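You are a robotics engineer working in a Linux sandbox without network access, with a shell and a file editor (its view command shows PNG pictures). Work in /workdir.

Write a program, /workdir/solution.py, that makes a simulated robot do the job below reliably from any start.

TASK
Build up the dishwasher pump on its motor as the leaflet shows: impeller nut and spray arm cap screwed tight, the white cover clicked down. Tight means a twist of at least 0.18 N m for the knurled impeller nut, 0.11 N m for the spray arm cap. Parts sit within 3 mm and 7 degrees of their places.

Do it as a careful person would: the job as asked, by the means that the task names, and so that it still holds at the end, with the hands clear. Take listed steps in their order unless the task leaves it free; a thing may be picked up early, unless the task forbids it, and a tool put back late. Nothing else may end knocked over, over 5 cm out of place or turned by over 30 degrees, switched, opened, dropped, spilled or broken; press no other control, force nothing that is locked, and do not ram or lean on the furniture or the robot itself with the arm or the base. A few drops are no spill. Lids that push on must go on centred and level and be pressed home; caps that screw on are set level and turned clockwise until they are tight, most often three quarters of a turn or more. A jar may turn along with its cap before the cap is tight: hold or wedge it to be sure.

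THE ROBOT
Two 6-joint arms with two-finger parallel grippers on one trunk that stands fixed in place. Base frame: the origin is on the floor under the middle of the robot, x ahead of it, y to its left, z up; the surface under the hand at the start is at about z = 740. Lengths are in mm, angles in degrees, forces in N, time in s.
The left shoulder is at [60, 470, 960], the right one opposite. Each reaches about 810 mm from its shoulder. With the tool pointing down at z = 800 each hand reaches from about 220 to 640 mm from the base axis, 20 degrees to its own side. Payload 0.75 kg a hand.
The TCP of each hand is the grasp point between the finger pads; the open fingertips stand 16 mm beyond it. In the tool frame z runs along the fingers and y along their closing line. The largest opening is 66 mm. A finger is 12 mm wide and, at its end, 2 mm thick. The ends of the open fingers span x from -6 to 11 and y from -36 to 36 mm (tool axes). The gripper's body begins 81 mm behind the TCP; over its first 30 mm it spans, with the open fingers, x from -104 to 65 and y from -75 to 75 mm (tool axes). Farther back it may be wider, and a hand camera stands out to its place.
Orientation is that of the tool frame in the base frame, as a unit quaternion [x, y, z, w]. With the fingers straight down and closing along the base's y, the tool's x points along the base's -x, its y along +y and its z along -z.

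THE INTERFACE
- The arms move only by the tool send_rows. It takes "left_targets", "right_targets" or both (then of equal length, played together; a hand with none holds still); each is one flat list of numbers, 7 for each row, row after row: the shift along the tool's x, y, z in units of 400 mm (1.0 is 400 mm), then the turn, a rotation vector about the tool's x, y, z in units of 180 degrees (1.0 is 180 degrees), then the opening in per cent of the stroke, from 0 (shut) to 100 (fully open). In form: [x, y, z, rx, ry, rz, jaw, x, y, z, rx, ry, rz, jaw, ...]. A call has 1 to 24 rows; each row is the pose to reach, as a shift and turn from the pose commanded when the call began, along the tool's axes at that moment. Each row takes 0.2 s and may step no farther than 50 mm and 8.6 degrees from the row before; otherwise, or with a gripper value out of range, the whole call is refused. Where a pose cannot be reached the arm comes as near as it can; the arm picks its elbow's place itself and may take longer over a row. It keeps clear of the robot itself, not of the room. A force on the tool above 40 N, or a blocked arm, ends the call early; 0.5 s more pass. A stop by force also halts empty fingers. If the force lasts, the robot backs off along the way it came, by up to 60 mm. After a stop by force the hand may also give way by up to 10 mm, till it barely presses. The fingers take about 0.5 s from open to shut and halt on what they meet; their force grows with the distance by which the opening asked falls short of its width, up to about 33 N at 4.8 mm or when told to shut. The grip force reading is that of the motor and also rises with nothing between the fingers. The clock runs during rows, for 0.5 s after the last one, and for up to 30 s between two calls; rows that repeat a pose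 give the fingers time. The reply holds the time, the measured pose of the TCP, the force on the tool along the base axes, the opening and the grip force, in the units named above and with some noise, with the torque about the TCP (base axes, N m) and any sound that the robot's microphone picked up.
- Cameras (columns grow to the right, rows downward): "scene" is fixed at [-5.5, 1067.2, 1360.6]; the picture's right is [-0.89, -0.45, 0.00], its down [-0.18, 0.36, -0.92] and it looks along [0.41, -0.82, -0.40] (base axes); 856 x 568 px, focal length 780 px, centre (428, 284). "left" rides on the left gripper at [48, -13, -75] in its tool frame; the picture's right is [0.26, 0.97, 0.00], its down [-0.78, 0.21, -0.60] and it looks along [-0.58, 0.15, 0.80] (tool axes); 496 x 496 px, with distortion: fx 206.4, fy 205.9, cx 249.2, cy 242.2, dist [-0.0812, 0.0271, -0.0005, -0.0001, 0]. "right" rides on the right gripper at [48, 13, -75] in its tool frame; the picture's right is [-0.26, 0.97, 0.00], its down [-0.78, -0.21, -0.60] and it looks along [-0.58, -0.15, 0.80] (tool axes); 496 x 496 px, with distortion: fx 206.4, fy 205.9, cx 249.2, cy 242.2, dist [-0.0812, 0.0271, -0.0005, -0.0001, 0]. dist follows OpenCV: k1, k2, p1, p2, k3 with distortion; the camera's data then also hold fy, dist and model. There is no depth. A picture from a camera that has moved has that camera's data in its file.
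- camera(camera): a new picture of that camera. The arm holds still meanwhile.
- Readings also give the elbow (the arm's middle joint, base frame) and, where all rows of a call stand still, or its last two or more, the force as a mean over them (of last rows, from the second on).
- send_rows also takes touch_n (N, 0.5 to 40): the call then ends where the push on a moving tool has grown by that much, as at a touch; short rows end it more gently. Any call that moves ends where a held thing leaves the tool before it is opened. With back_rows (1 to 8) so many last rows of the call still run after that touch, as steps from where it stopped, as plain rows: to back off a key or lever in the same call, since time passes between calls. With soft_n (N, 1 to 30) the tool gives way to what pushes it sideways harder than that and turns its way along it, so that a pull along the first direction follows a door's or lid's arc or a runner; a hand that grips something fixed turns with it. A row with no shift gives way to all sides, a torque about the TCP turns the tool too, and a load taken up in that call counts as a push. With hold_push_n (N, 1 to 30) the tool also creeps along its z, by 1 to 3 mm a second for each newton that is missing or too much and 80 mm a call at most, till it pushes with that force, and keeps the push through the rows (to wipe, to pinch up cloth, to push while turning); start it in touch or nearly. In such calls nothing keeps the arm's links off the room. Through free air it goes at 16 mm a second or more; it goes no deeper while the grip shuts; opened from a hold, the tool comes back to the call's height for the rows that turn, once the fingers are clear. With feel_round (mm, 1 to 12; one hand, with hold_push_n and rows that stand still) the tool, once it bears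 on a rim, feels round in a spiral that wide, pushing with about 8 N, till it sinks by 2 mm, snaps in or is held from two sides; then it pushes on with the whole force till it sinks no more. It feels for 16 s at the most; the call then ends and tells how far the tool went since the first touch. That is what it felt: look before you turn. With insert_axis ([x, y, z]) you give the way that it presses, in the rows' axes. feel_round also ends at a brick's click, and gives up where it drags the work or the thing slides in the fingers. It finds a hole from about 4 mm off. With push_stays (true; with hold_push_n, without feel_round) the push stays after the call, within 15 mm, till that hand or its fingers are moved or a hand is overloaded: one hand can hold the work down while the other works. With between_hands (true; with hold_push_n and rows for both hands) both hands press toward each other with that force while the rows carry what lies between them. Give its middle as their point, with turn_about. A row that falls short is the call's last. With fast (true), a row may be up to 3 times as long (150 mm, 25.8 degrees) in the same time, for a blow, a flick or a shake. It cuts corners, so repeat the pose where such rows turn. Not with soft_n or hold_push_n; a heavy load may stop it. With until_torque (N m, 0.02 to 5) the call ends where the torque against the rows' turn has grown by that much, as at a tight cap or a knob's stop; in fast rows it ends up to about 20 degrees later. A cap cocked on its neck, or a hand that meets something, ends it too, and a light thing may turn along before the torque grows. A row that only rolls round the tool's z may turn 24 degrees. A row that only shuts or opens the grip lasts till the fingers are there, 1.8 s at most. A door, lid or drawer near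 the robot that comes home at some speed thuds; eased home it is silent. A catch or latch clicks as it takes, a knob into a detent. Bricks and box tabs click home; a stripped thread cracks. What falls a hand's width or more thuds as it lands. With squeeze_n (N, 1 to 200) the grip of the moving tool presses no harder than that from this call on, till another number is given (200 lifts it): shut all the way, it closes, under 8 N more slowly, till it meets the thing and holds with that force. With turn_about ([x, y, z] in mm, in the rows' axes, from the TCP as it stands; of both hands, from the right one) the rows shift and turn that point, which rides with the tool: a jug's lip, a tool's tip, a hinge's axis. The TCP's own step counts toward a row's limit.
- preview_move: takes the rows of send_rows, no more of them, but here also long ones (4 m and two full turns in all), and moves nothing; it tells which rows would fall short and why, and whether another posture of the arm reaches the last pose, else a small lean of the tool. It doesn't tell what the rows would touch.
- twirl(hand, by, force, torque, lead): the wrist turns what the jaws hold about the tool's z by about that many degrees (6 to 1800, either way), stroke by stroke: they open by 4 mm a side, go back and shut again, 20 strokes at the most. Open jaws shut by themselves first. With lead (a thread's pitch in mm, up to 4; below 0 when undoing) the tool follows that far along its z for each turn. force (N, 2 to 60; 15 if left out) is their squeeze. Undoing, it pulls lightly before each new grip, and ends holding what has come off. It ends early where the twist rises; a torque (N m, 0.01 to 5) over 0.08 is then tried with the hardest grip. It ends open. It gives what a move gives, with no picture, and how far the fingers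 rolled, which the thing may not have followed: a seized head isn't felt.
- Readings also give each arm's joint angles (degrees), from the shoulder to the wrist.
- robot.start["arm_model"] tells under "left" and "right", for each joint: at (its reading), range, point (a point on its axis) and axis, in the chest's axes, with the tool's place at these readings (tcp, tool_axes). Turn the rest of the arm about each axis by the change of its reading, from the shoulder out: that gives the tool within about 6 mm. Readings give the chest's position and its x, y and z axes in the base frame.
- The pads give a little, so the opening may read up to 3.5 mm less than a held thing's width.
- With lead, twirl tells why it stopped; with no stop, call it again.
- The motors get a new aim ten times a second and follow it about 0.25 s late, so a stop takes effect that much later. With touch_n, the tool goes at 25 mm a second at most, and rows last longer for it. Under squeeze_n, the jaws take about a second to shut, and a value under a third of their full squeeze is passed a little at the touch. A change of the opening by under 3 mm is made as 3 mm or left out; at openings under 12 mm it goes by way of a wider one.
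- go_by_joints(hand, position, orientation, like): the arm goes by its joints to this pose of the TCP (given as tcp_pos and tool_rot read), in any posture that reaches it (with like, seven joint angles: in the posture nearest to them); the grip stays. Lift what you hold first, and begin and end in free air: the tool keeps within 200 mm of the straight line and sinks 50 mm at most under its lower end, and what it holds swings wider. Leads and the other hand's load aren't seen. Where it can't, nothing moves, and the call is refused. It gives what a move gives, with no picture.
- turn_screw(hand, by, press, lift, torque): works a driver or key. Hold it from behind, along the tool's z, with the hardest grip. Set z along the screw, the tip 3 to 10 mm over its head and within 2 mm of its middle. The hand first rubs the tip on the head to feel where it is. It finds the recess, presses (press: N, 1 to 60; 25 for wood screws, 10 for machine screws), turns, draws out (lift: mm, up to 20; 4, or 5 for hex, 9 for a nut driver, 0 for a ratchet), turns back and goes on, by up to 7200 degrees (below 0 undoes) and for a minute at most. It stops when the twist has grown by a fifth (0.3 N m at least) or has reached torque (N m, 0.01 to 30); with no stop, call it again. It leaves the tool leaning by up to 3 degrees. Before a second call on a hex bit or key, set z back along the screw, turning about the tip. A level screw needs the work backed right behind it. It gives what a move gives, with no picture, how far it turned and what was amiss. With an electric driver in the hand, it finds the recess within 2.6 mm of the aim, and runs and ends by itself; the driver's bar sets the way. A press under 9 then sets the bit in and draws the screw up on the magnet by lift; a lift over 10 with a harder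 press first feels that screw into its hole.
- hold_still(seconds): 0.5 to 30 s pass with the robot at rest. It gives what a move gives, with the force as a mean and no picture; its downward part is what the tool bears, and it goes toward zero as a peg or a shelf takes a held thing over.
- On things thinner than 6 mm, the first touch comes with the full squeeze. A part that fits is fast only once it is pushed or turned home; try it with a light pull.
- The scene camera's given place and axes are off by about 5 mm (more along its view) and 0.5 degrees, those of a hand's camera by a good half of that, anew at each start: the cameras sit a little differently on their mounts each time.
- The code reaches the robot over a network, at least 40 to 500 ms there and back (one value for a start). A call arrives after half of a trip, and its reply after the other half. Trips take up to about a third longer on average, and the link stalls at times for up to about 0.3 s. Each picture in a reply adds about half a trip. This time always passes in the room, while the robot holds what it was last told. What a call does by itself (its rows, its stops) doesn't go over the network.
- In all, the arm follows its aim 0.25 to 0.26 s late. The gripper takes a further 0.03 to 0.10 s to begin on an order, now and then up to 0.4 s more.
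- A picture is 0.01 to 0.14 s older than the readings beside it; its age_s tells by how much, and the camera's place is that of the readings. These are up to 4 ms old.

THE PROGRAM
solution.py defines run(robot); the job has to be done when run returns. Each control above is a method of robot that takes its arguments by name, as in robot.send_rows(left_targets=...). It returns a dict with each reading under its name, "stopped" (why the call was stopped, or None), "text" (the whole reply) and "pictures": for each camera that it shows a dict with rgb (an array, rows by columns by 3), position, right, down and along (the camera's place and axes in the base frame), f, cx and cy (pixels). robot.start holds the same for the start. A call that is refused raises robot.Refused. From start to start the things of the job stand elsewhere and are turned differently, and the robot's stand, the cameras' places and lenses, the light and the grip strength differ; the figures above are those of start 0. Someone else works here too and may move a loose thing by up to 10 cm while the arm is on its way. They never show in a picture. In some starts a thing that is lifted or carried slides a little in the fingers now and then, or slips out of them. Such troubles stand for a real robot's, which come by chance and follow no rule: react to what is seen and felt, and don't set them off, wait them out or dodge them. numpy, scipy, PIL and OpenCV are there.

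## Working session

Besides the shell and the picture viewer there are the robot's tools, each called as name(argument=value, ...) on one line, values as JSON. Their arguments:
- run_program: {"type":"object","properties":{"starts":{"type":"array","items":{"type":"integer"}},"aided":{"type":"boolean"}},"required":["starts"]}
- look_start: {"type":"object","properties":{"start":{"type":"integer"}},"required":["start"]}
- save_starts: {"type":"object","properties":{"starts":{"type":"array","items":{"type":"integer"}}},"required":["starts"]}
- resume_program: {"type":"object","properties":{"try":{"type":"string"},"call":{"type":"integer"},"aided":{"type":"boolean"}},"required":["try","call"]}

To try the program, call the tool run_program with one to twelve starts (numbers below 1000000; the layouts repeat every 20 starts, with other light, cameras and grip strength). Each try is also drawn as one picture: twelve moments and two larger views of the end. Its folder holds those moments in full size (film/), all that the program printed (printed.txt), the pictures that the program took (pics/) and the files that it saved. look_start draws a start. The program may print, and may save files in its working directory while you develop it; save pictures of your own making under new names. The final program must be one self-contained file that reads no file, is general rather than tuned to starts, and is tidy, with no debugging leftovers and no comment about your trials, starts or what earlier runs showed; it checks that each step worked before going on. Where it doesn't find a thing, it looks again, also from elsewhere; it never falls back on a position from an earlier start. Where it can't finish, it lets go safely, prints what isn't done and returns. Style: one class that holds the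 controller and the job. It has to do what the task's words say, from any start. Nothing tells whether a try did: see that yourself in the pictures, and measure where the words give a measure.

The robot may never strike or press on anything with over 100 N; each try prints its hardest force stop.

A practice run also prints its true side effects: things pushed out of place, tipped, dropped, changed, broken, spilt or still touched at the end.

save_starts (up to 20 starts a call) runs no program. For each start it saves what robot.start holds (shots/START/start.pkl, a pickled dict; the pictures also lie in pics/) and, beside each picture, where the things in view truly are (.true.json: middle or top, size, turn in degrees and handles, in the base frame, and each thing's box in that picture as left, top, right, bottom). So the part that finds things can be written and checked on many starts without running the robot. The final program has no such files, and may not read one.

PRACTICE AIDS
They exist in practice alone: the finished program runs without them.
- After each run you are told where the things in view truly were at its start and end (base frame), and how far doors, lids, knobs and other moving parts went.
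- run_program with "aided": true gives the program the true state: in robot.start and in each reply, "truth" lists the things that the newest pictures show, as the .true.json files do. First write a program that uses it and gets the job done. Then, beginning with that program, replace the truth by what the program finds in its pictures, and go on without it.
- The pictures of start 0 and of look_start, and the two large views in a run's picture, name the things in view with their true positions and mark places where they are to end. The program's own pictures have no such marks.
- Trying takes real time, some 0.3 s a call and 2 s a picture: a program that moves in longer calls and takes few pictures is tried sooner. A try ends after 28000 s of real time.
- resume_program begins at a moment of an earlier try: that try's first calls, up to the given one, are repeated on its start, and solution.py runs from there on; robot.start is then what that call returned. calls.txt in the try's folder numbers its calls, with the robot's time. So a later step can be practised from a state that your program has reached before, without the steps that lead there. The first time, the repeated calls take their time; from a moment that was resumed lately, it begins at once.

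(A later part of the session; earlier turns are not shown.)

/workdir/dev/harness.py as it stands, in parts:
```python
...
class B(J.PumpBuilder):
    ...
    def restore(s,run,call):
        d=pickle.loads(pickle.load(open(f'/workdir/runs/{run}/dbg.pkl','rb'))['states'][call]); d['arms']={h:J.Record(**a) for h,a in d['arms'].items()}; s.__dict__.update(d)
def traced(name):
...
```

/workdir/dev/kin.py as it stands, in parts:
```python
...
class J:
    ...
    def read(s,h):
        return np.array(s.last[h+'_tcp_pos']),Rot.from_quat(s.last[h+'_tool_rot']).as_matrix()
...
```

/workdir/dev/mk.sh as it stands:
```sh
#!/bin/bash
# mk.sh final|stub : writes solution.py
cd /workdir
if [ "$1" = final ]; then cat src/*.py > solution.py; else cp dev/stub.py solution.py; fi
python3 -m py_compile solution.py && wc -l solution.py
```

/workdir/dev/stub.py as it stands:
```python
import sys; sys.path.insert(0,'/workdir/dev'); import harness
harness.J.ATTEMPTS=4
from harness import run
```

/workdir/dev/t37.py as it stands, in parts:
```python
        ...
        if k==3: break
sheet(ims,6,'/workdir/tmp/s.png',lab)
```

run_program(starts=[140,141,142,143,144,145,146,147,148,149], aided=false)

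```text
start 140: the program ran to its end; ended at 1533 s after 1068 calls; force stops 0; side effects: none; picture: runs/067_start140/film.png
truly, at the start (base frame, mm): dishwasher pump motor middle [613.0, -53.0, 801.0], turned 12.0 degrees; shaft seal middle [410.0, 107.0, 748.0], turned -90.0 degrees; green drain impeller middle [420.0, 187.0, 758.0], turned -90.0 degrees; pump plate middle [435.0, 297.0, 750.0], turned -90.0 degrees; brass washer middle [480.0, 107.0, 748.0], turned -90.0 degrees; blue wash impeller middle [565.0, 137.0, 754.0], turned -90.0 degrees; mesh filter middle [609.0, 304.0, 766.0], turned -16.0 degrees; red bearing ring middle [498.0, -249.0, 748.0], turned -89.0 degrees; red bearing ring middle [464.0, -352.0, 748.0], turned 59.0 degrees; spray arm middle [532.0, -434.0, 753.0], turned 1.0 degrees; knurled impeller nut middle [645.0, 137.0, 750.0], turned -90.0 degrees; pump cover middle [609.0, -287.0, 795.0], turned -89.0 degrees; spray arm cap middle [419.0, -291.0, 757.0], turned -89.0 degrees; wide pump tray middle [525.0, 222.0, 746.0], turned -90.0 degrees; spray arm tray middle [530.0, -349.0, 746.0], turned -89.0 degrees
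truly, at the end (base frame, mm): dishwasher pump motor middle [396.0, -52.0, 801.0], turned 7.0 degrees; pump plate middle [395.0, -52.0, 816.0], turned -124.0 degrees; blue wash impeller middle [396.0, -51.0, 842.0], turned -114.0 degrees; mesh filter middle [396.0, -52.0, 809.0], turned -49.0 degrees; red bearing ring middle [396.0, -52.0, 902.0], turned 18.0 degrees; red bearing ring middle [396.0, -52.0, 876.0], turned -43.0 degrees; spray arm middle [396.0, -51.0, 889.0], turned -126.0 degrees; knurled impeller nut middle [396.0, -52.0, 858.0], turned -138.0 degrees; pump cover middle [396.0, -52.0, 865.0], turned 169.0 degrees; spray arm cap middle [396.0, -52.0, 920.0], turned 152.0 degrees; spray arm tray middle [531.0, -349.0, 746.0], turned -89.0 degrees; wide pump tray middle [525.0, 222.0, 746.0], turned -90.0 degrees
cap: the cover came loose
The pump is built up.

start 141: the program ran to its end; ended at 961 s after 1001 calls; force stops 0; side effects: none; picture: runs/067_start141/film.png
truly, at the start (base frame, mm): dishwasher pump motor middle [593.0, 70.0, 801.0], turned -84.0 degrees; shaft seal middle [410.0, 207.0, 748.0], turned -90.0 degrees; green drain impeller middle [420.0, 287.0, 758.0], turned -90.0 degrees; pump plate middle [447.0, 389.0, 750.0], turned -70.0 degrees; brass washer middle [480.0, 207.0, 748.0], turned -90.0 degrees; blue wash impeller middle [565.0, 237.0, 754.0], turned -90.0 degrees; mesh filter middle [595.0, 387.0, 766.0], turned -90.0 degrees; red bearing ring middle [503.0, -133.0, 748.0], turned -97.0 degrees; red bearing ring middle [409.0, -240.0, 748.0], turned 59.0 degrees; spray arm middle [511.0, -321.0, 753.0], turned -7.0 degrees; knurled impeller nut middle [645.0, 237.0, 750.0], turned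 -90.0 degrees; pump cover middle [607.0, -186.0, 795.0], turned -97.0 degrees; spray arm cap middle [419.0, -164.0, 757.0], turned -97.0 degrees; spray arm tray middle [521.0, -236.0, 746.0], turned -97.0 degrees; wide pump tray middle [525.0, 322.0, 746.0], turned -90.0 degrees
truly, at the end (base frame, mm): dishwasher pump motor middle [389.0, 48.0, 801.0], turned -66.0 degrees; pump plate middle [388.0, 49.0, 816.0], turned -111.0 degrees; mesh filter middle [389.0, 47.0, 809.0], turned -134.0 degrees; red bearing ring middle [389.0, 48.0, 876.0], turned -76.0 degrees; red bearing ring middle [389.0, 48.0, 902.0], turned 83.0 degrees; spray arm middle [389.0, 48.0, 889.0], turned 15.0 degrees; pump cover middle [389.0, 48.0, 865.0], turned -67.0 degrees; spray arm cap middle [389.0, 48.0, 920.0], turned -92.0 degrees; wide pump tray middle [525.0, 322.0, 746.0], turned -90.0 degrees; spray arm tray middle [521.0, -236.0, 746.0], turned -97.0 degrees; ginger tin middle [485.0, -685.0, 778.0], turned -95.0 degrees; nutmeg tin middle [565.0, -685.0, 778.0], turned -84.0 degrees
The pump is built up.

start 142: the program ran to its end; ended at 1054 s after 1043 calls; force stops 0; side effects: none; picture: runs/067_start142/film.png
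truly, at the start (base frame, mm): dishwasher pump motor middle [407.0, -7.0, 801.0], turned 171.0 degrees; shaft seal middle [282.0, 160.0, 748.0], turned -96.0 degrees; green drain impeller middle [295.0, 248.0, 758.0], turned -60.0 degrees; pump plate middle [304.0, 367.0, 750.0], turned -155.0 degrees; brass washer middle [352.0, 153.0, 748.0], turned -96.0 degrees; blue wash impeller middle [439.0, 175.0, 754.0], turned -96.0 degrees; mesh filter middle [484.0, 322.0, 766.0], turned -96.0 degrees; red bearing ring middle [381.0, -192.0, 748.0], turned -87.0 degrees; red bearing ring middle [414.0, -306.0, 748.0], turned 17.0 degrees; spray arm middle [422.0, -375.0, 753.0], turned 3.0 degrees; knurled impeller nut middle [519.0, 167.0, 750.0], turned -96.0 degrees; pump cover middle [493.0, -225.0, 795.0], turned -87.0 degrees; spray arm cap middle [304.0, -236.0, 757.0], turned -87.0 degrees; wide pump tray middle [408.0, 264.0, 746.0], turned -96.0 degrees; spray arm tray middle [417.0, -290.0, 746.0], turned -87.0 degrees; pump leaflet middle [706.0, 44.0, 873.0], turned -90.0 degrees
truly, at the end (base frame, mm): dishwasher pump motor middle [344.0, -14.0, 801.0], turned 151.0 degrees; pump plate middle [344.0, -14.0, 816.0], turned 168.0 degrees; blue wash impeller middle [343.0, -14.0, 842.0], turned -119.0 degrees; mesh filter middle [343.0, -15.0, 809.0], turned -136.0 degrees; red bearing ring middle [343.0, -14.0, 902.0], turned -69.0 degrees; red bearing ring middle [343.0, -14.0, 876.0], turned 40.0 degrees; spray arm middle [343.0, -14.0, 889.0], turned 15.0 degrees; knurled impeller nut middle [344.0, -14.0, 858.0], turned -147.0 degrees; pump cover middle [344.0, -14.0, 865.0], turned -57.0 degrees; spray arm cap middle [344.0, -14.0, 920.0],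 turned -88.0 degrees; spray arm tray middle [417.0, -290.0, 746.0], turned -87.0 degrees; wide pump tray middle [408.0, 264.0, 746.0], turned -96.0 degrees; ginger tin middle [385.0, -735.0, 778.0], turned -95.0 degrees; nutmeg tin middle [465.0, -735.0, 778.0], turned -84.0 degrees; swivel spout middle [650.0, 555.0, 792.0], turned -90.0 degrees; spout rest middle [653.0, 555.0, 763.0], turned -90.0 degrees
The pump is built up.

start 143: the program ran to its end; ended at 1150 s after 1148 calls; force stops 0; side effects: none; picture: runs/067_start143/film.png
truly, at the start (base frame, mm): dishwasher pump motor middle [474.0, 49.0, 801.0], turned 25.0 degrees; shaft seal middle [310.0, 207.0, 748.0], turned -90.0 degrees; green drain impeller middle [308.0, 295.0, 758.0], turned -109.0 degrees; pump plate middle [340.0, 411.0, 750.0], turned 39.0 degrees; brass washer middle [380.0, 207.0, 748.0], turned -90.0 degrees; blue wash impeller middle [465.0, 237.0, 754.0], turned -90.0 degrees; mesh filter middle [495.0, 387.0, 766.0], turned -90.0 degrees; red bearing ring middle [395.0, -127.0, 748.0], turned -90.0 degrees; red bearing ring middle [421.0, -409.0, 744.0], turned 161.0 degrees; spray arm middle [425.0, -312.0, 753.0], turned 0.0 degrees; knurled impeller nut middle [545.0, 237.0, 750.0], turned -90.0 degrees; pump cover middle [505.0, -167.0, 795.0], turned -90.0 degrees; spray arm cap middle [315.0, -167.0, 757.0], turned -90.0 degrees; spray arm tray middle [425.0, -227.0, 746.0], turned -90.0 degrees; wide pump tray middle [425.0, 322.0, 746.0], turned -90.0 degrees; pump leaflet middle [720.0, 48.0, 873.0], turned -90.0 degrees
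truly, at the end (base frame, mm): dishwasher pump motor middle [335.0, 14.0, 801.0], turned 60.0 degrees; mesh filter middle [336.0, 14.0, 809.0], turned -139.0 degrees; red bearing ring middle [335.0, 13.0, 902.0], turned 133.0 degrees; spray arm middle [335.0, 13.0, 889.0], turned 15.0 degrees; pump cover middle [335.0, 14.0, 865.0], turned -65.0 degrees; spray arm cap middle [335.0, 14.0, 920.0], turned -95.0 degrees; wide pump tray middle [425.0, 322.0, 746.0], turned -90.0 degrees; spray arm tray middle [425.0, -227.0, 746.0], turned -90.0 degrees; ginger tin middle [385.0, -685.0, 778.0], turned -95.0 degrees; nutmeg tin middle [465.0, -685.0, 778.0], turned -84.0 degrees; moving label middle [605.0, -665.0, 815.0], turned -90.0 degrees; swivel spout middle [650.0, 605.0, 792.0], turned -90.0 degrees
seal: the seal is not on its seat
cover: the motor is not where it was
The pump is built up.

start 144: the program ran to its end; ended at 1087 s after 931 calls; force stops 0; side effects: none; picture: runs/067_start144/film.png
truly, at the start (base frame, mm): dishwasher pump motor middle [585.0, 112.0, 801.0], turned -6.0 degrees; shaft seal middle [416.0, 272.0, 748.0], turned -90.0 degrees; green drain impeller middle [427.0, 352.0, 758.0], turned -90.0 degrees; pump plate middle [455.0, 493.0, 750.0], turned 69.0 degrees; brass washer middle [486.0, 272.0, 748.0], turned -90.0 degrees; blue wash impeller middle [571.0, 301.0, 754.0], turned -90.0 degrees; mesh filter middle [629.0, 460.0, 766.0], turned 161.0 degrees; red bearing ring middle [493.0, -86.0, 748.0], turned -88.0 degrees; red bearing ring middle [495.0, -161.0, 748.0], turned -88.0 degrees; spray arm middle [528.0, -270.0, 753.0], turned 2.0 degrees; knurled impeller nut middle [651.0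, 301.0, 750.0], turned -90.0 degrees; pump cover middle [604.0, -123.0, 795.0], turned -88.0 degrees; spray arm cap middle [414.0, -128.0, 757.0], turned -88.0 degrees; spray arm tray middle [526.0, -185.0, 746.0], turned -88.0 degrees; wide pump tray middle [532.0, 386.0, 746.0], turned -90.0 degrees
truly, at the end (base frame, mm): dishwasher pump motor middle [396.0, 51.0, 801.0], turned 18.0 degrees; mesh filter middle [395.0, 51.0, 809.0], turned 110.0 degrees; red bearing ring middle [396.0, 51.0, 902.0], turned -74.0 degrees; spray arm middle [396.0, 51.0, 889.0], turned 16.0 degrees; pump cover middle [396.0, 51.0, 865.0], turned -64.0 degrees; spray arm cap middle [396.0, 51.0, 920.0], turned -90.0 degrees; wide pump tray middle [532.0, 386.0, 746.0], turned -90.0 degrees; ginger tin middle [485.0, -635.0, 778.0], turned -95.0 degrees; nutmeg tin middle [565.0, -635.0, 778.0], turned -84.0 degrees; spray arm tray middle [526.0, -185.0, 746.0], turned -88.0 degrees
seal: the motor is not where it was
nut: the nut sits askew in the fingers
nut: stopped (left hand): the held thing left the tool; the commanded pose is now the measured one
The pump is built up.

start 145: the program ran to its end; ended at 1423 s after 1234 calls; force stops 0; side effects: none; picture: runs/067_start145/film.png
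truly, at the start (base frame, mm): dishwasher pump motor middle [461.0, -49.0, 801.0], turned 144.0 degrees; shaft seal middle [365.0, 116.0, 748.0], turned -90.0 degrees; green drain impeller middle [375.0, 196.0, 758.0], turned -90.0 degrees; pump plate middle [386.0, 334.0, 750.0], turned -164.0 degrees; brass washer middle [435.0, 116.0, 748.0], turned -90.0 degrees; blue wash impeller middle [520.0, 147.0, 754.0], turned -90.0 degrees; mesh filter middle [566.0, 304.0, 766.0], turned -58.0 degrees; red bearing ring middle [431.0, -248.0, 748.0], turned -91.0 degrees; red bearing ring middle [415.0, -373.0, 748.0], turned 89.0 degrees; spray arm middle [459.0, -433.0, 753.0], turned -1.0 degrees; knurled impeller nut middle [600.0, 147.0, 750.0], turned -90.0 degrees; pump cover middle [540.0, -289.0, 795.0], turned -91.0 degrees; spray arm cap middle [350.0, -287.0, 757.0], turned -91.0 degrees; wide pump tray middle [480.0, 231.0, 746.0], turned -90.0 degrees; spray arm tray middle [460.0, -348.0, 746.0], turned -91.0 degrees
truly, at the end (base frame, mm): dishwasher pump motor middle [343.0, -17.0, 801.0], turned 120.0 degrees; pump plate middle [343.0, -17.0, 816.0], turned 159.0 degrees; blue wash impeller middle [343.0, -18.0, 842.0], turned -115.0 degrees; mesh filter middle [343.0, -18.0, 809.0], turned -95.0 degrees; red bearing ring middle [343.0, -18.0, 902.0], turned -80.0 degrees; red bearing ring middle [343.0, -17.0, 876.0], turned 102.0 degrees; spray arm middle [343.0, -18.0, 889.0], turned 15.0 degrees; knurled impeller nut middle [343.0, -17.0, 858.0], turned -147.0 degrees; pump cover middle [343.0, -17.0, 865.0], turned -52.0 degrees; spray arm cap middle [343.0, -17.0, 920.0], turned -76.0 degrees; spray arm tray middle [460.0, -348.0, 746.0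], turned -91.0 degrees; wide pump tray middle [480.0, 231.0, 746.0], turned -90.0 degrees; nylon bearing ring middle [605.0, 605.0, 744.0], turned -90.0 degrees; ginger tin middle [435.0, -785.0, 778.0], turned -95.0 degrees
washer: stopped (left hand): the held thing left the tool; the commanded pose is now the measured one
spray arm: stopped (right hand): the held thing left the tool; the commanded pose is now the measured one
spray arm: stopped (right hand): the held thing left the tool; the commanded pose is now the measured one
The pump is built up.

start 146: the program ran to its end; ended at 1464 s after 1068 calls; force stops 0; side effects: none; picture: runs/067_start146/film.png
truly, at the start (base frame, mm): dishwasher pump motor middle [444.0, 47.0, 801.0], turned -112.0 degrees; shaft seal middle [318.0, 221.0, 748.0], turned -90.0 degrees; green drain impeller middle [351.0, 294.0, 758.0], turned 59.0 degrees; pump plate middle [325.0, 427.0, 750.0], turned 42.0 degrees; brass washer middle [388.0, 221.0, 748.0], turned -90.0 degrees; blue wash impeller middle [473.0, 251.0, 754.0], turned -90.0 degrees; mesh filter middle [497.0, 418.0, 766.0], turned -32.0 degrees; red bearing ring middle [376.0, -141.0, 748.0], turned -87.0 degrees; red bearing ring middle [368.0, -258.0, 748.0], turned -174.0 degrees; spray arm middle [414.0, -324.0, 753.0], turned 3.0 degrees; knurled impeller nut middle [553.0, 251.0, 750.0], turned -90.0 degrees; pump cover middle [488.0, -176.0, 795.0], turned -87.0 degrees; spray arm cap middle [298.0, -184.0, 757.0], turned -87.0 degrees; wide pump tray middle [433.0, 336.0, 746.0], turned -90.0 degrees; spray arm tray middle [411.0, -239.0, 746.0], turned -87.0 degrees; pump leaflet middle [720.0, 48.0, 873.0], turned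 -90.0 degrees
truly, at the end (base frame, mm): dishwasher pump motor middle [333.0, 7.0, 801.0], turned -91.0 degrees; pump plate middle [333.0, 7.0, 816.0], turned -9.0 degrees; mesh filter middle [333.0, 7.0, 809.0], turned -82.0 degrees; red bearing ring middle [333.0, 7.0, 902.0], turned -74.0 degrees; spray arm middle [333.0, 7.0, 889.0], turned 14.0 degrees; pump cover middle [333.0, 7.0, 865.0], turned -62.0 degrees; spray arm cap middle [333.0, 7.0, 920.0], turned -91.0 degrees; wide pump tray middle [433.0, 336.0, 746.0], turned -90.0 degrees; spray arm tray middle [411.0, -239.0, 746.0], turned -87.0 degrees; ginger tin middle [385.0, -685.0, 778.0], turned -95.0 degrees; nutmeg tin middle [465.0, -685.0, 778.0], turned -84.0 degrees; moving label middle [605.0, -665.0, 815.0], turned -90.0 degrees
The pump is built up.

start 147: the program ran to its end; ended at 1127 s after 907 calls; force stops 0; side effects: none; picture: runs/067_start147/film.png
truly, at the start (base frame, mm): dishwasher pump motor middle [484.0, 35.0, 801.0], turned 83.0 degrees; shaft seal middle [326.0, 173.0, 748.0], turned -89.0 degrees; green drain impeller middle [358.0, 258.0, 758.0], turned -153.0 degrees; pump plate middle [332.0, 392.0, 750.0], turned 12.0 degrees; brass washer middle [396.0, 174.0, 748.0], turned -89.0 degrees; blue wash impeller middle [480.0, 205.0, 754.0], turned -89.0 degrees; mesh filter middle [529.0, 367.0, 766.0], turned 158.0 degrees; red bearing ring middle [391.0, -140.0, 748.0], turned -92.0 degrees; red bearing ring middle [375.0, -231.0, 748.0], turned 49.0 degrees; spray arm middle [415.0, -326.0, 753.0], turned -2.0 degrees; knurled impeller nut middle [560.0, 205.0, 750.0], turned -89.0 degrees; pump cover middle [500.0, -183.0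, 795.0], turned -92.0 degrees; spray arm cap middle [310.0, -177.0, 757.0], turned -92.0 degrees; spray arm tray middle [418.0, -241.0, 746.0], turned -92.0 degrees; wide pump tray middle [440.0, 289.0, 746.0], turned -89.0 degrees; pump leaflet middle [720.0, 48.0, 873.0], turned -90.0 degrees
truly, at the end (base frame, mm): dishwasher pump motor middle [344.0, 16.0, 801.0], turned 94.0 degrees; mesh filter middle [344.0, 16.0, 809.0], turned 115.0 degrees; red bearing ring middle [343.0, 16.0, 902.0], turned -125.0 degrees; red bearing ring middle [343.0, 16.0, 876.0], turned 72.0 degrees; spray arm middle [343.0, 16.0, 889.0], turned 16.0 degrees; pump cover middle [344.0, 16.0, 865.0], turned -65.0 degrees; spray arm cap middle [344.0, 16.0, 920.0], turned -81.0 degrees; wide pump tray middle [440.0, 289.0, 746.0], turned -89.0 degrees; spray arm tray middle [418.0, -241.0, 746.0], turned -92.0 degrees; ginger tin middle [385.0, -685.0, 778.0], turned -95.0 degrees; nutmeg tin middle [465.0, -685.0, 778.0], turned -84.0 degrees; moving label middle [605.0, -665.0, 815.0], turned -90.0 degrees; swivel spout middle [650.0, 605.0, 792.0], turned -90.0 degrees
seal: the motor is not where it was
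The pump is built up.

start 148: the program ran to its end; ended at 979 s after 1012 calls; force stops 0; side effects: none; picture: runs/067_start148/film.png
truly, at the start (base frame, mm): dishwasher pump motor middle [372.0, 11.0, 801.0], turned -97.0 degrees; shaft seal middle [321.0, 179.0, 748.0], turned -92.0 degrees; green drain impeller middle [391.0, 270.0, 758.0], turned -63.0 degrees; pump plate middle [366.0, 398.0, 750.0], turned -50.0 degrees; brass washer middle [391.0, 177.0, 748.0], turned -92.0 degrees; blue wash impeller middle [476.0, 205.0, 754.0], turned -92.0 degrees; mesh filter middle [510.0, 354.0, 766.0], turned -92.0 degrees; red bearing ring middle [373.0, -165.0, 748.0], turned -91.0 degrees; red bearing ring middle [322.0, -278.0, 748.0], turned 25.0 degrees; spray arm middle [399.0, -351.0, 753.0], turned -1.0 degrees; knurled impeller nut middle [556.0, 203.0, 750.0], turned -92.0 degrees; pump cover middle [482.0, -208.0, 795.0], turned -91.0 degrees; spray arm cap middle [292.0, -204.0, 757.0], turned -91.0 degrees; spray arm tray middle [401.0, -266.0, 746.0], turned -91.0 degrees; wide pump tray middle [439.0, 291.0, 746.0], turned -92.0 degrees; pump leaflet middle [720.0, -2.0, 873.0], turned -90.0 degrees
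truly, at the end (base frame, mm): dishwasher pump motor middle [340.0, 13.0, 801.0], turned -61.0 degrees; mesh filter middle [339.0, 13.0, 809.0], turned -136.0 degrees; red bearing ring middle [340.0, 14.0, 876.0], turned -76.0 degrees; red bearing ring middle [340.0, 13.0, 902.0], turned 47.0 degrees; spray arm middle [340.0, 14.0, 889.0], turned 15.0 degrees; pump cover middle [340.0, 13.0, 865.0], turned -64.0 degrees; spray arm cap middle [340.0, 13.0, 920.0], turned -95.0 degrees; spray arm tray middle [401.0, -266.0, 746.0], turned -91.0 degrees; wide pump tray middle [439.0, 291.0, 746.0], turned -92.0 degrees; ginger tin middle [385.0, -735.0, 778.0], turned -95.0 degrees; nutmeg tin middle [465.0, -735.0, 778.0], turned -84.0 degrees; swivel spout middle [650.0, 555.0, 792.0], turned -90.0 degrees; nylon bearing ring middle [555.0, 655.0, 744.0], turned -90.0 degrees
seal: the motor is not where it was
The pump is built up.

start 149: the program ran to its end; ended at 984 s after 1015 calls; force stops 0; side effects: none; picture: runs/067_start149/film.png
truly, at the start (base frame, mm): dishwasher pump motor middle [505.0, -94.0, 801.0], turned 87.0 degrees; shaft seal middle [365.0, 66.0, 748.0], turned -90.0 degrees; green drain impeller middle [391.0, 154.0, 758.0], turned -71.0 degrees; pump plate middle [381.0, 269.0, 750.0], turned 31.0 degrees; brass washer middle [435.0, 65.0, 748.0], turned -90.0 degrees; blue wash impeller middle [520.0, 95.0, 754.0], turned -90.0 degrees; mesh filter middle [552.0, 258.0, 766.0], turned 40.0 degrees; red bearing ring middle [435.0, -293.0, 748.0], turned -88.0 degrees; red bearing ring middle [407.0, -404.0, 748.0], turned 163.0 degrees; spray arm middle [471.0, -477.0, 753.0], turned 2.0 degrees;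 knurled impeller nut middle [600.0, 94.0, 750.0], turned -90.0 degrees; pump cover middle [546.0, -330.0, 795.0], turned -88.0 degrees; spray arm cap middle [357.0, -335.0, 757.0], turned -88.0 degrees; wide pump tray middle [481.0, 180.0, 746.0], turned -90.0 degrees; spray arm tray middle [468.0, -392.0, 746.0], turned -88.0 degrees
truly, at the end (base frame, mm): dishwasher pump motor middle [345.0, -56.0, 801.0], turned 37.0 degrees; pump plate middle [346.0, -56.0, 816.0], turned 0.0 degrees; blue wash impeller middle [345.0, -57.0, 842.0], turned -113.0 degrees; mesh filter middle [345.0, -57.0, 809.0], turned 4.0 degrees; red bearing ring middle [345.0, -56.0, 876.0], turned -58.0 degrees; red bearing ring middle [345.0, -56.0, 902.0], turned -142.0 degrees; spray arm middle [345.0, -56.0, 889.0], turned 15.0 degrees; knurled impeller nut middle [345.0, -56.0, 858.0], turned -137.0 degrees; pump cover middle [345.0, -56.0, 865.0], turned -46.0 degrees; spray arm cap middle [345.0, -56.0, 920.0], turned -57.0 degrees; spray arm tray middle [468.0, -392.0, 746.0], turned -88.0 degrees; wide pump tray middle [481.0, 180.0, 746.0], turned -90.0 degrees; nylon bearing ring middle [605.0, 555.0, 744.0], turned -90.0 degrees; swivel spout middle [700.0, 455.0, 792.0], turned -90.0 degrees; nylon bearing ring middle [605.0, 630.0, 744.0], turned -90.0 degrees
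The pump is built up.
```

```bash
cd /workdir && cp solution.py dev/solution_v2.py && cp -r src tmp/src_067; ls runs/067_start143 | head; ls runs/067_start143/pics | wc -l; ls runs/067_start143/pics | sed -n 1,12p; sed -n 60,100p runs/067_start143/calls.txt; du -sh runs; df -h /workdir | tail -1
```

```text
calls.txt
film
film.png
pics
printed.txt
solution.py
390
000_left.json
000_left.png
000_right.json
000_right.png
000_scene.json
000_scene.png
007_right.json
007_right.png
010_right.json
010_right.png
015_right.json
015_right.png
60 74.6 s go_by_joints
61 75.4 s go_by_joints
62 76.3 s go_by_joints
63 77.2 s go_by_joints
64 78.0 s go_by_joints
65 78.9 s go_by_joints
66 79.7 s go_by_joints
67 80.6 s go_by_joints
68 81.4 s go_by_joints
69 82.3 s go_by_joints
70 83.2 s go_by_joints
71 84.1 s go_by_joints
72 84.9 s go_by_joints
73 85.8 s go_by_joints
74 87.0 s send_rows
75 87.9 s go_by_joints
76 88.7 s go_by_joints
77 89.6 s go_by_joints
78 90.5 s go_by_joints
79 91.4 s go_by_joints
80 92.6 s send_rows
81 92.8 s camera
82 94.4 s go_by_joints
83 95.6 s go_by_joints
84 96.8 s go_by_joints
85 96.9 s camera
86 97.9 s go_by_joints
87 99.1 s send_rows
88 100.0 s go_by_joints
89 100.9 s go_by_joints
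90 101.0 s camera
91 102.0 s go_by_joints
92 102.9 s go_by_joints
93 103.7 s go_by_joints
94 106.2 s send_rows
95 107.1 s go_by_joints
96 108.0 s go_by_joints
97 108.1 s camera
98 109.3 s go_by_joints
99 110.2 s go_by_joints
100 111.2 s go_by_joints
18G	runs
/dev/vda        252G   20G   62G  25% /
```

View /workdir/runs/067_start143/film.png

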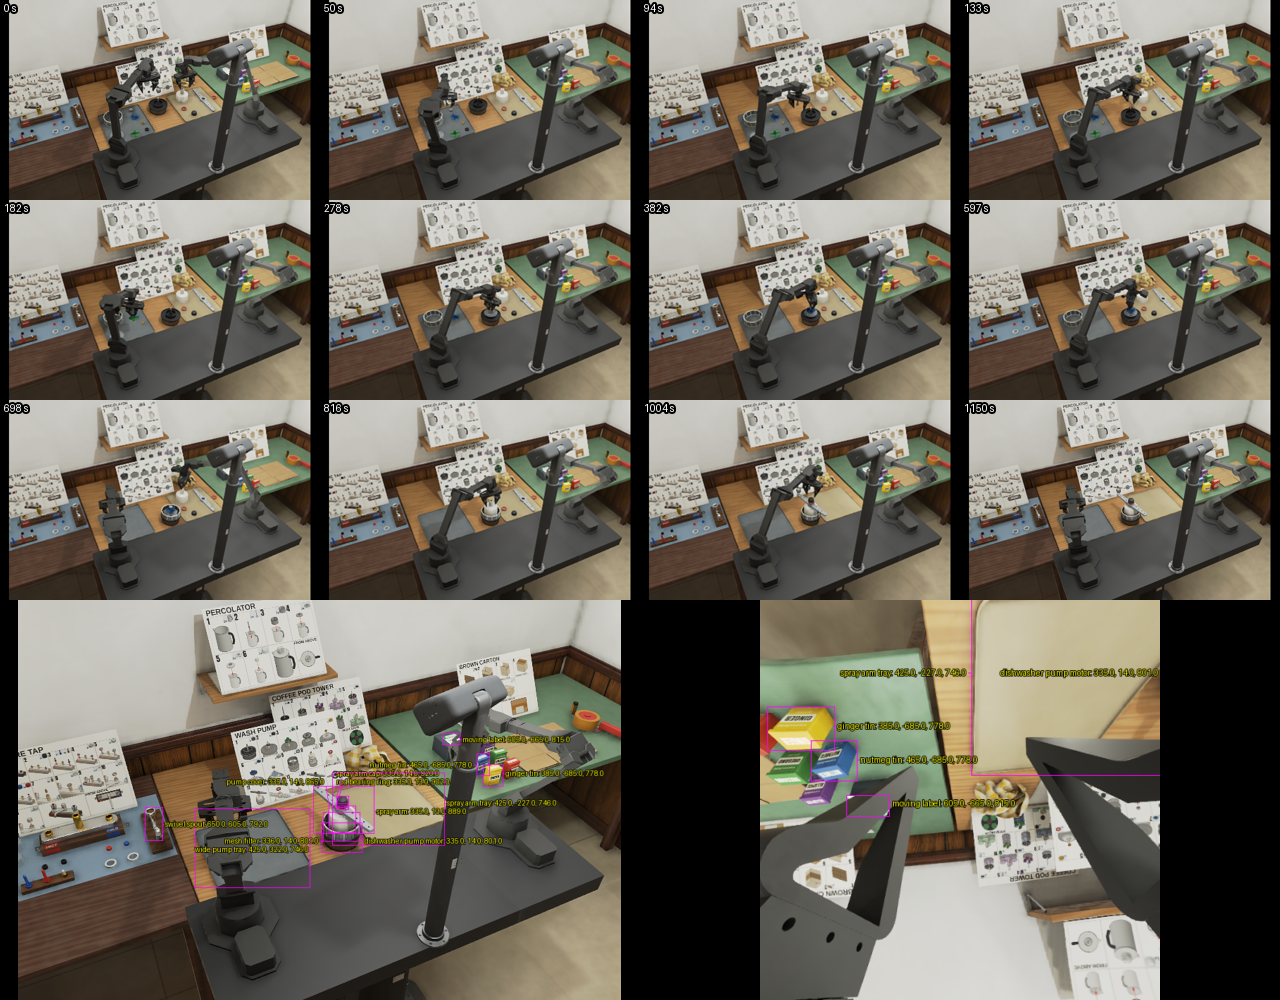

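```bash
cd /workdir && cat runs/067_start143/pics/081_left.json | head -c 700; echo; cat > dev/seats.py <<'E'
"seats.py RUN... : the pictures taken right after each part was let go (unaided runs), one row a run"
import sys,glob,cv2,numpy as np
rows=[]; S=int([a[1:] for a in sys.argv if a[0]=='@'][0]) if any(a[0]=='@' for a in sys.argv) else 130
for run in [a for a in sys.argv[1:] if a[0]!='@']:
    d=f'/workdir/runs/{run}'; C=[l.split() for l in open(d+'/calls.txt') if l[0].isdigit()]
    ims=[]
    for p,c in zip(C,C[1:]):
        if c[3]=='camera' and p[3]=='send_rows':
            f=glob.glob(f'{d}/pics/{int(c[0]):03d}_*.png')[0]; im=cv2.imread(f)[110:330,138:358][::-1,::-1]
            im=cv2.resize(((im/255.)**.7*255).astype(np.uint8),(S,S),interpolation=cv2.INTER_AREA)
            cv2.putText(im,run[9:]+':'+c[0],(2,11),0,.38,(0,255,255),1,cv2.LINE_AA); ims.append(im)
    for i in range(0,len(ims),15): rows.append(np.hstack((ims[i:i+15]+[np.zeros((S,S,3),np.uint8)]*15)[:15]))
cv2.imwrite('/workdir/tmp/s.png',np.vstack(rows))
E
rm -f tmp/s.png; python3 dev/seats.py 067_start140 067_start141 067_start142 067_start143 067_start144
```

```text
cat: runs/067_start143/pics/081_left.json: No such file or directory
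Traceback (most recent call last):
  File "/workdir/dev/seats.py", line 9, in <module>
    f=glob.glob(f'{d}/pics/{int(c[0]):03d}_*.png')[0]; im=cv2.imread(f)[110:330,138:358][::-1,::-1]
      ~~~~~~~~~~~~~~~~~~~~~~~~~~~~~~~~~~~~~~~~~~~~^^^
IndexError: list index out of range
```

View /workdir/tmp/s.png

```text
The path /workdir/tmp/s.png does not exist. Please provide a valid path.
```

```bash
cd /workdir && ls runs/067_start143/pics | grep png | sed -n 1,30p | tr '\n' ' '; echo; grep camera runs/067_start143/calls.txt | head -28 | cut -d' ' -f1 | tr '\n' ' '; head -5 runs/067_start143/calls.txt
```

```text
000_left.png 000_right.png 000_scene.png 007_right.png 010_right.png 015_right.png 018_right.png 024_left.png 028_left.png 032_left.png 036_left.png 043_left.png 049_left.png 094_left.png 099_left.png 1001_right.png 1008_right.png 1013_right.png 1020_right.png 1029_right.png 1031_right.png 1033_right.png 1035_right.png 1037_right.png 1039_right.png 1041_right.png 1050_right.png 1055_right.png 105_left.png 1060_right.png 
6 9 13 16 21 24 28 31 37 42 81 85 90 97 103 105 107 109 111 113 121 123 125 130 137 140 142 144 1 1.3 s go_by_joints
2 2.5 s go_by_joints
3 3.6 s go_by_joints
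4 4.8 s go_by_joints
5 6.0 s go_by_joints
```

```bash
cd /workdir && python3 - <<'E'
import re
s=open('dev/seats.py').read()
s=s.replace("    ims=[]\n","    ims=[]; F=sorted(glob.glob(d+'/pics/*.png'),key=lambda f:int(f.split('/')[-1].split('_')[0]))[3:]; K=[c[0] for c in C if c[3]=='camera']; assert len(F)==len(K),(len(F),len(K)); F=dict(zip(K,F))\n")
s=s.replace("f=glob.glob(f'{d}/pics/{int(c[0]):03d}_*.png')[0]; im=cv2.imread(f)","im=cv2.imread(F[c[0]])")
open('dev/seats.py','w').write(s)
E
rm -f tmp/s.png; python3 dev/seats.py 067_start140 067_start141 067_start142 067_start143 067_start144
```

```text
(no output)
```

View /workdir/tmp/s.png

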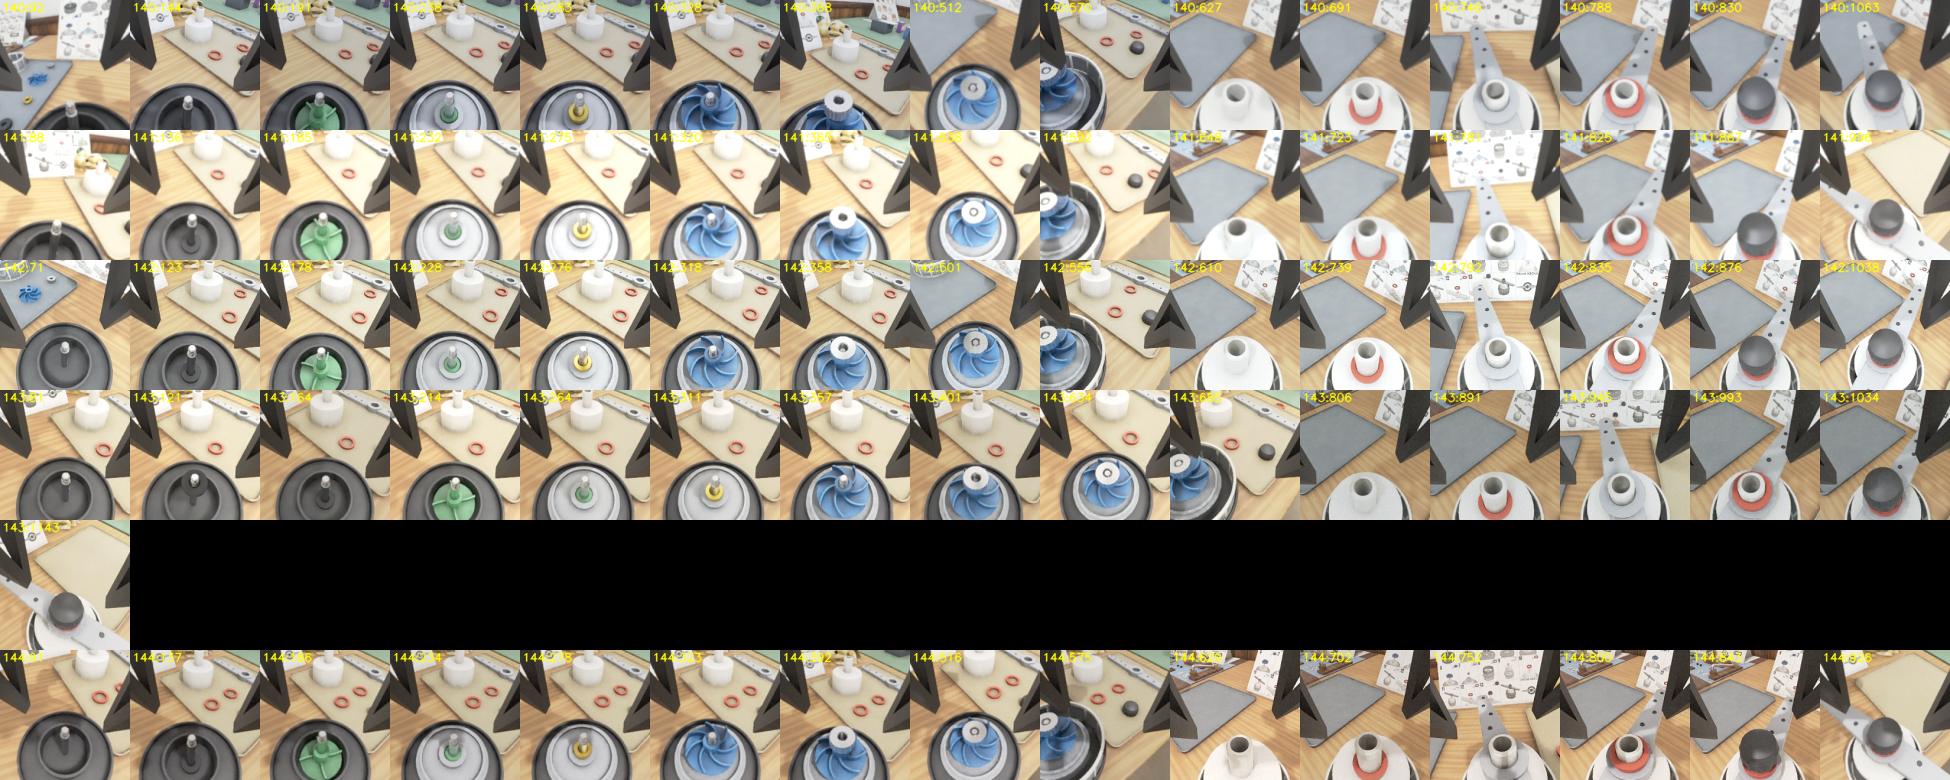

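```bash
cd /workdir && sed -i 's/\[110:330,138:358\]/[50:260,143:353]/; s/range(0,len(ims),15)/range(0,len(ims),16)/; s/ims\[i:i+15\]/ims[i:i+16]/; s/\]\*15)\[:15\]/]*16)[:16]/; s/else 130/else 122/' dev/seats.py && rm -f tmp/s.png; python3 dev/seats.py 067_start145 067_start146 067_start147 067_start148 067_start149
```

```text
(no output)
```

View /workdir/tmp/s.png

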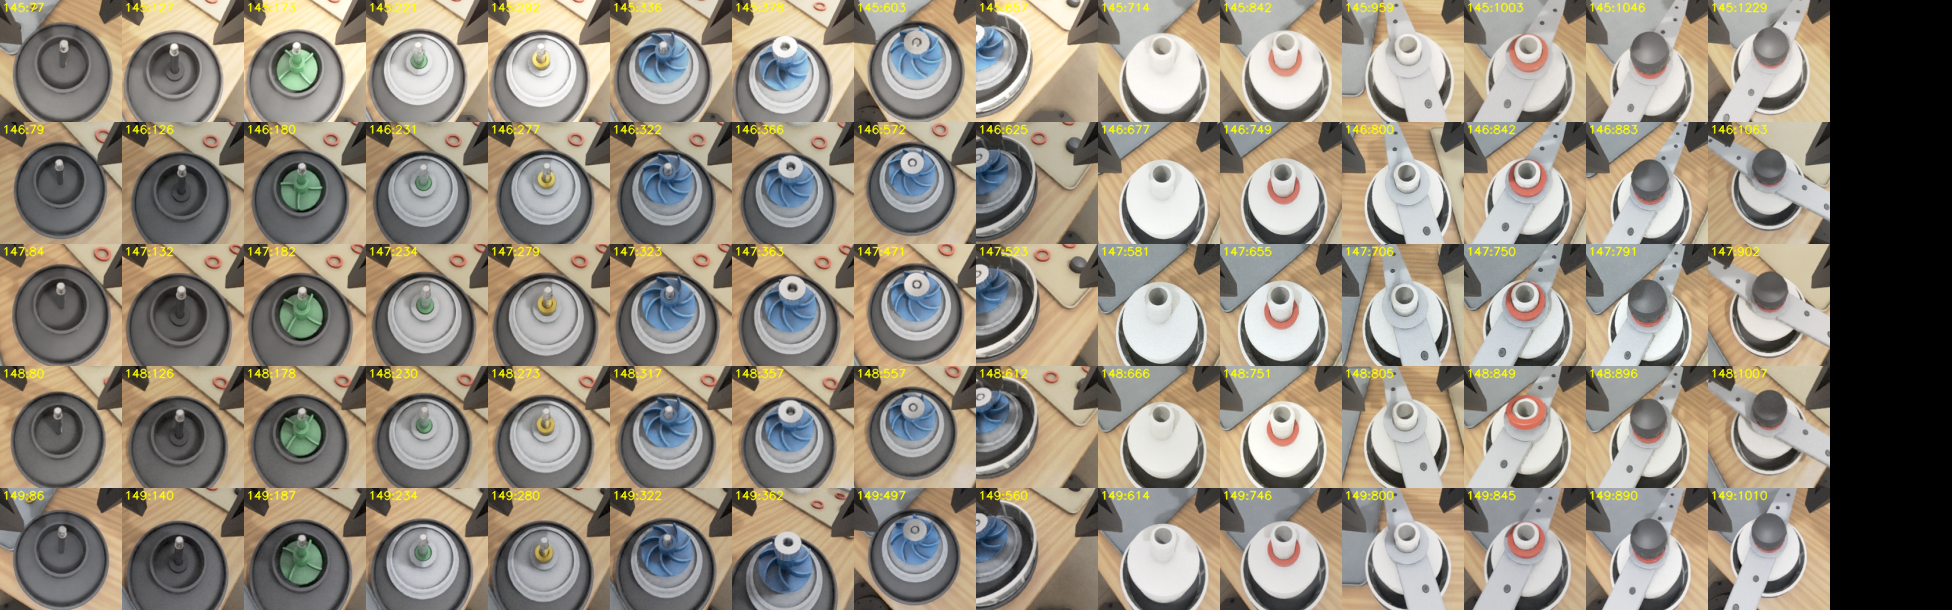

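```bash
cd /workdir; for f in runs/0[56]*/trace.txt; do if grep -q "screw cap" $f; then echo -n "$(echo $f | cut -d/ -f2):$(grep -c "pop" $f) "; fi; done; echo; grep -n "send_rows\|camera" runs/067_start140/calls.txt | awk -F: '$1>828 && $1<1000' | cut -d: -f2 | awk '{printf "%s%s ", $1, substr($4,1,1)}'
```

```text
050_start44:0 050_start51:0 052_start62:0 052_start65:0 052_start66:0 053_start67:0 053_start68:0 053_start70:0 053_start78:1 053_start83:0 054_start72:0 054_start73:1 054_start74:1 054_start75:0 054_start76:0 054_start77:0 054_start81:0 057_start79:0 057_start80:0 057_start84:0 057_start89:0 057_start91:0 057_start98:0 060_start904:0 060_start908:0 060_start910:0 060_start93:0 060_start932:0 060_start935:0 060_start94:0 062_start921:1 063_start100:0 063_start102:0 063_start105:0 063_start107:0 063_start111:0 063_start116:0 063_start119:0 063_start921:0 065_start1:0 065_start111:0 065_start116:0 065_start63:0 066_start134:0 
829s 830c 832c 834s 838c 842s 844s 846s 848c 853s 855s 858s 860s 863s 865s 871s 873s 875s 877c 881s 883s 890s 892s 894s 896s 898c 901s 903s 908s 910s 913s 915s 919s 921s 923s 925c 928s 930s 933s 935s 938s 940s 943s 945s 947s 949s 951c 954s 956s 959s 961s 964s 966s 971s 973s 975s 979s 983c 
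```

```bash
cd /workdir && sed -i 's/harness.J.ATTEMPTS=4/harness.J.ATTEMPTS=5/' dev/stub.py && dev/mk.sh stub && grep -n "pop" -B14 runs/062_start921/trace.txt | cut -c1-150 | tail -24
```

```text
3 solution.py
69-[853]   0.7 -0.0 175.4 t0.2 (0 0 176 t0) .56 m.78 g38.1 Fz1 ->175
70-[855]   0.3 -0.3 173.6 t0.1 (0 0 175 t0) .61 m.79 g38.1 Fz-1 ->174
71-[860] check_seat right cap 173.5
72-[863]   -0.2 -0.4 173.1 t0.0 (0 0 173 t0) .67 m.81 g65.9 Fz-2
73-[863] screw cap
74-[873]   -0.1 -0.2 172.8 t0.1 (0 0 173 t0) .67 m.74 g65.9 Fz-1
75-[879]   -0.1 -0.5 171.3 t0.4 (0 0 173 t0) .62 m.74 g57.0 Fz-2
76-[885]    shut 38.7 tool miss [-0.1  0.4 -0.7] F [-1.9, 2.4, 0.4]
77-[887]    stroke 287 T [-0.13, -0.06, 0.01] F [-3.1, 3.5, -0.5] [ -0.7   0.2 183.6] gap 38.7 yaw -4.0
78-[891]   0.3 -0.5 170.9 t0.2 (0 0 171 t0) .65 m.73 g57.6 Fz-0
79-[898]    shut 39.7 tool miss [-0.2  0.5  3.9] F [0.0, 1.2, -0.6]
80-[900]    stroke 287 T [0.1, 0.1, 0.01] F [3.2, -2.3, 3.8] [  0.4   0.3 187.5] gap 39.7 yaw 70.0
81-[904]   0.3 -0.6 169.8 t0.5 (0 0 170 t0) .66 m.73 g57.6 Fz-1
82-[907]    shut 38.7 tool miss [-0.1 -0.9 -0.4] F [-1.5, 1.6, 1.0]
83:[909]   STOP  ['heard: pop']
```

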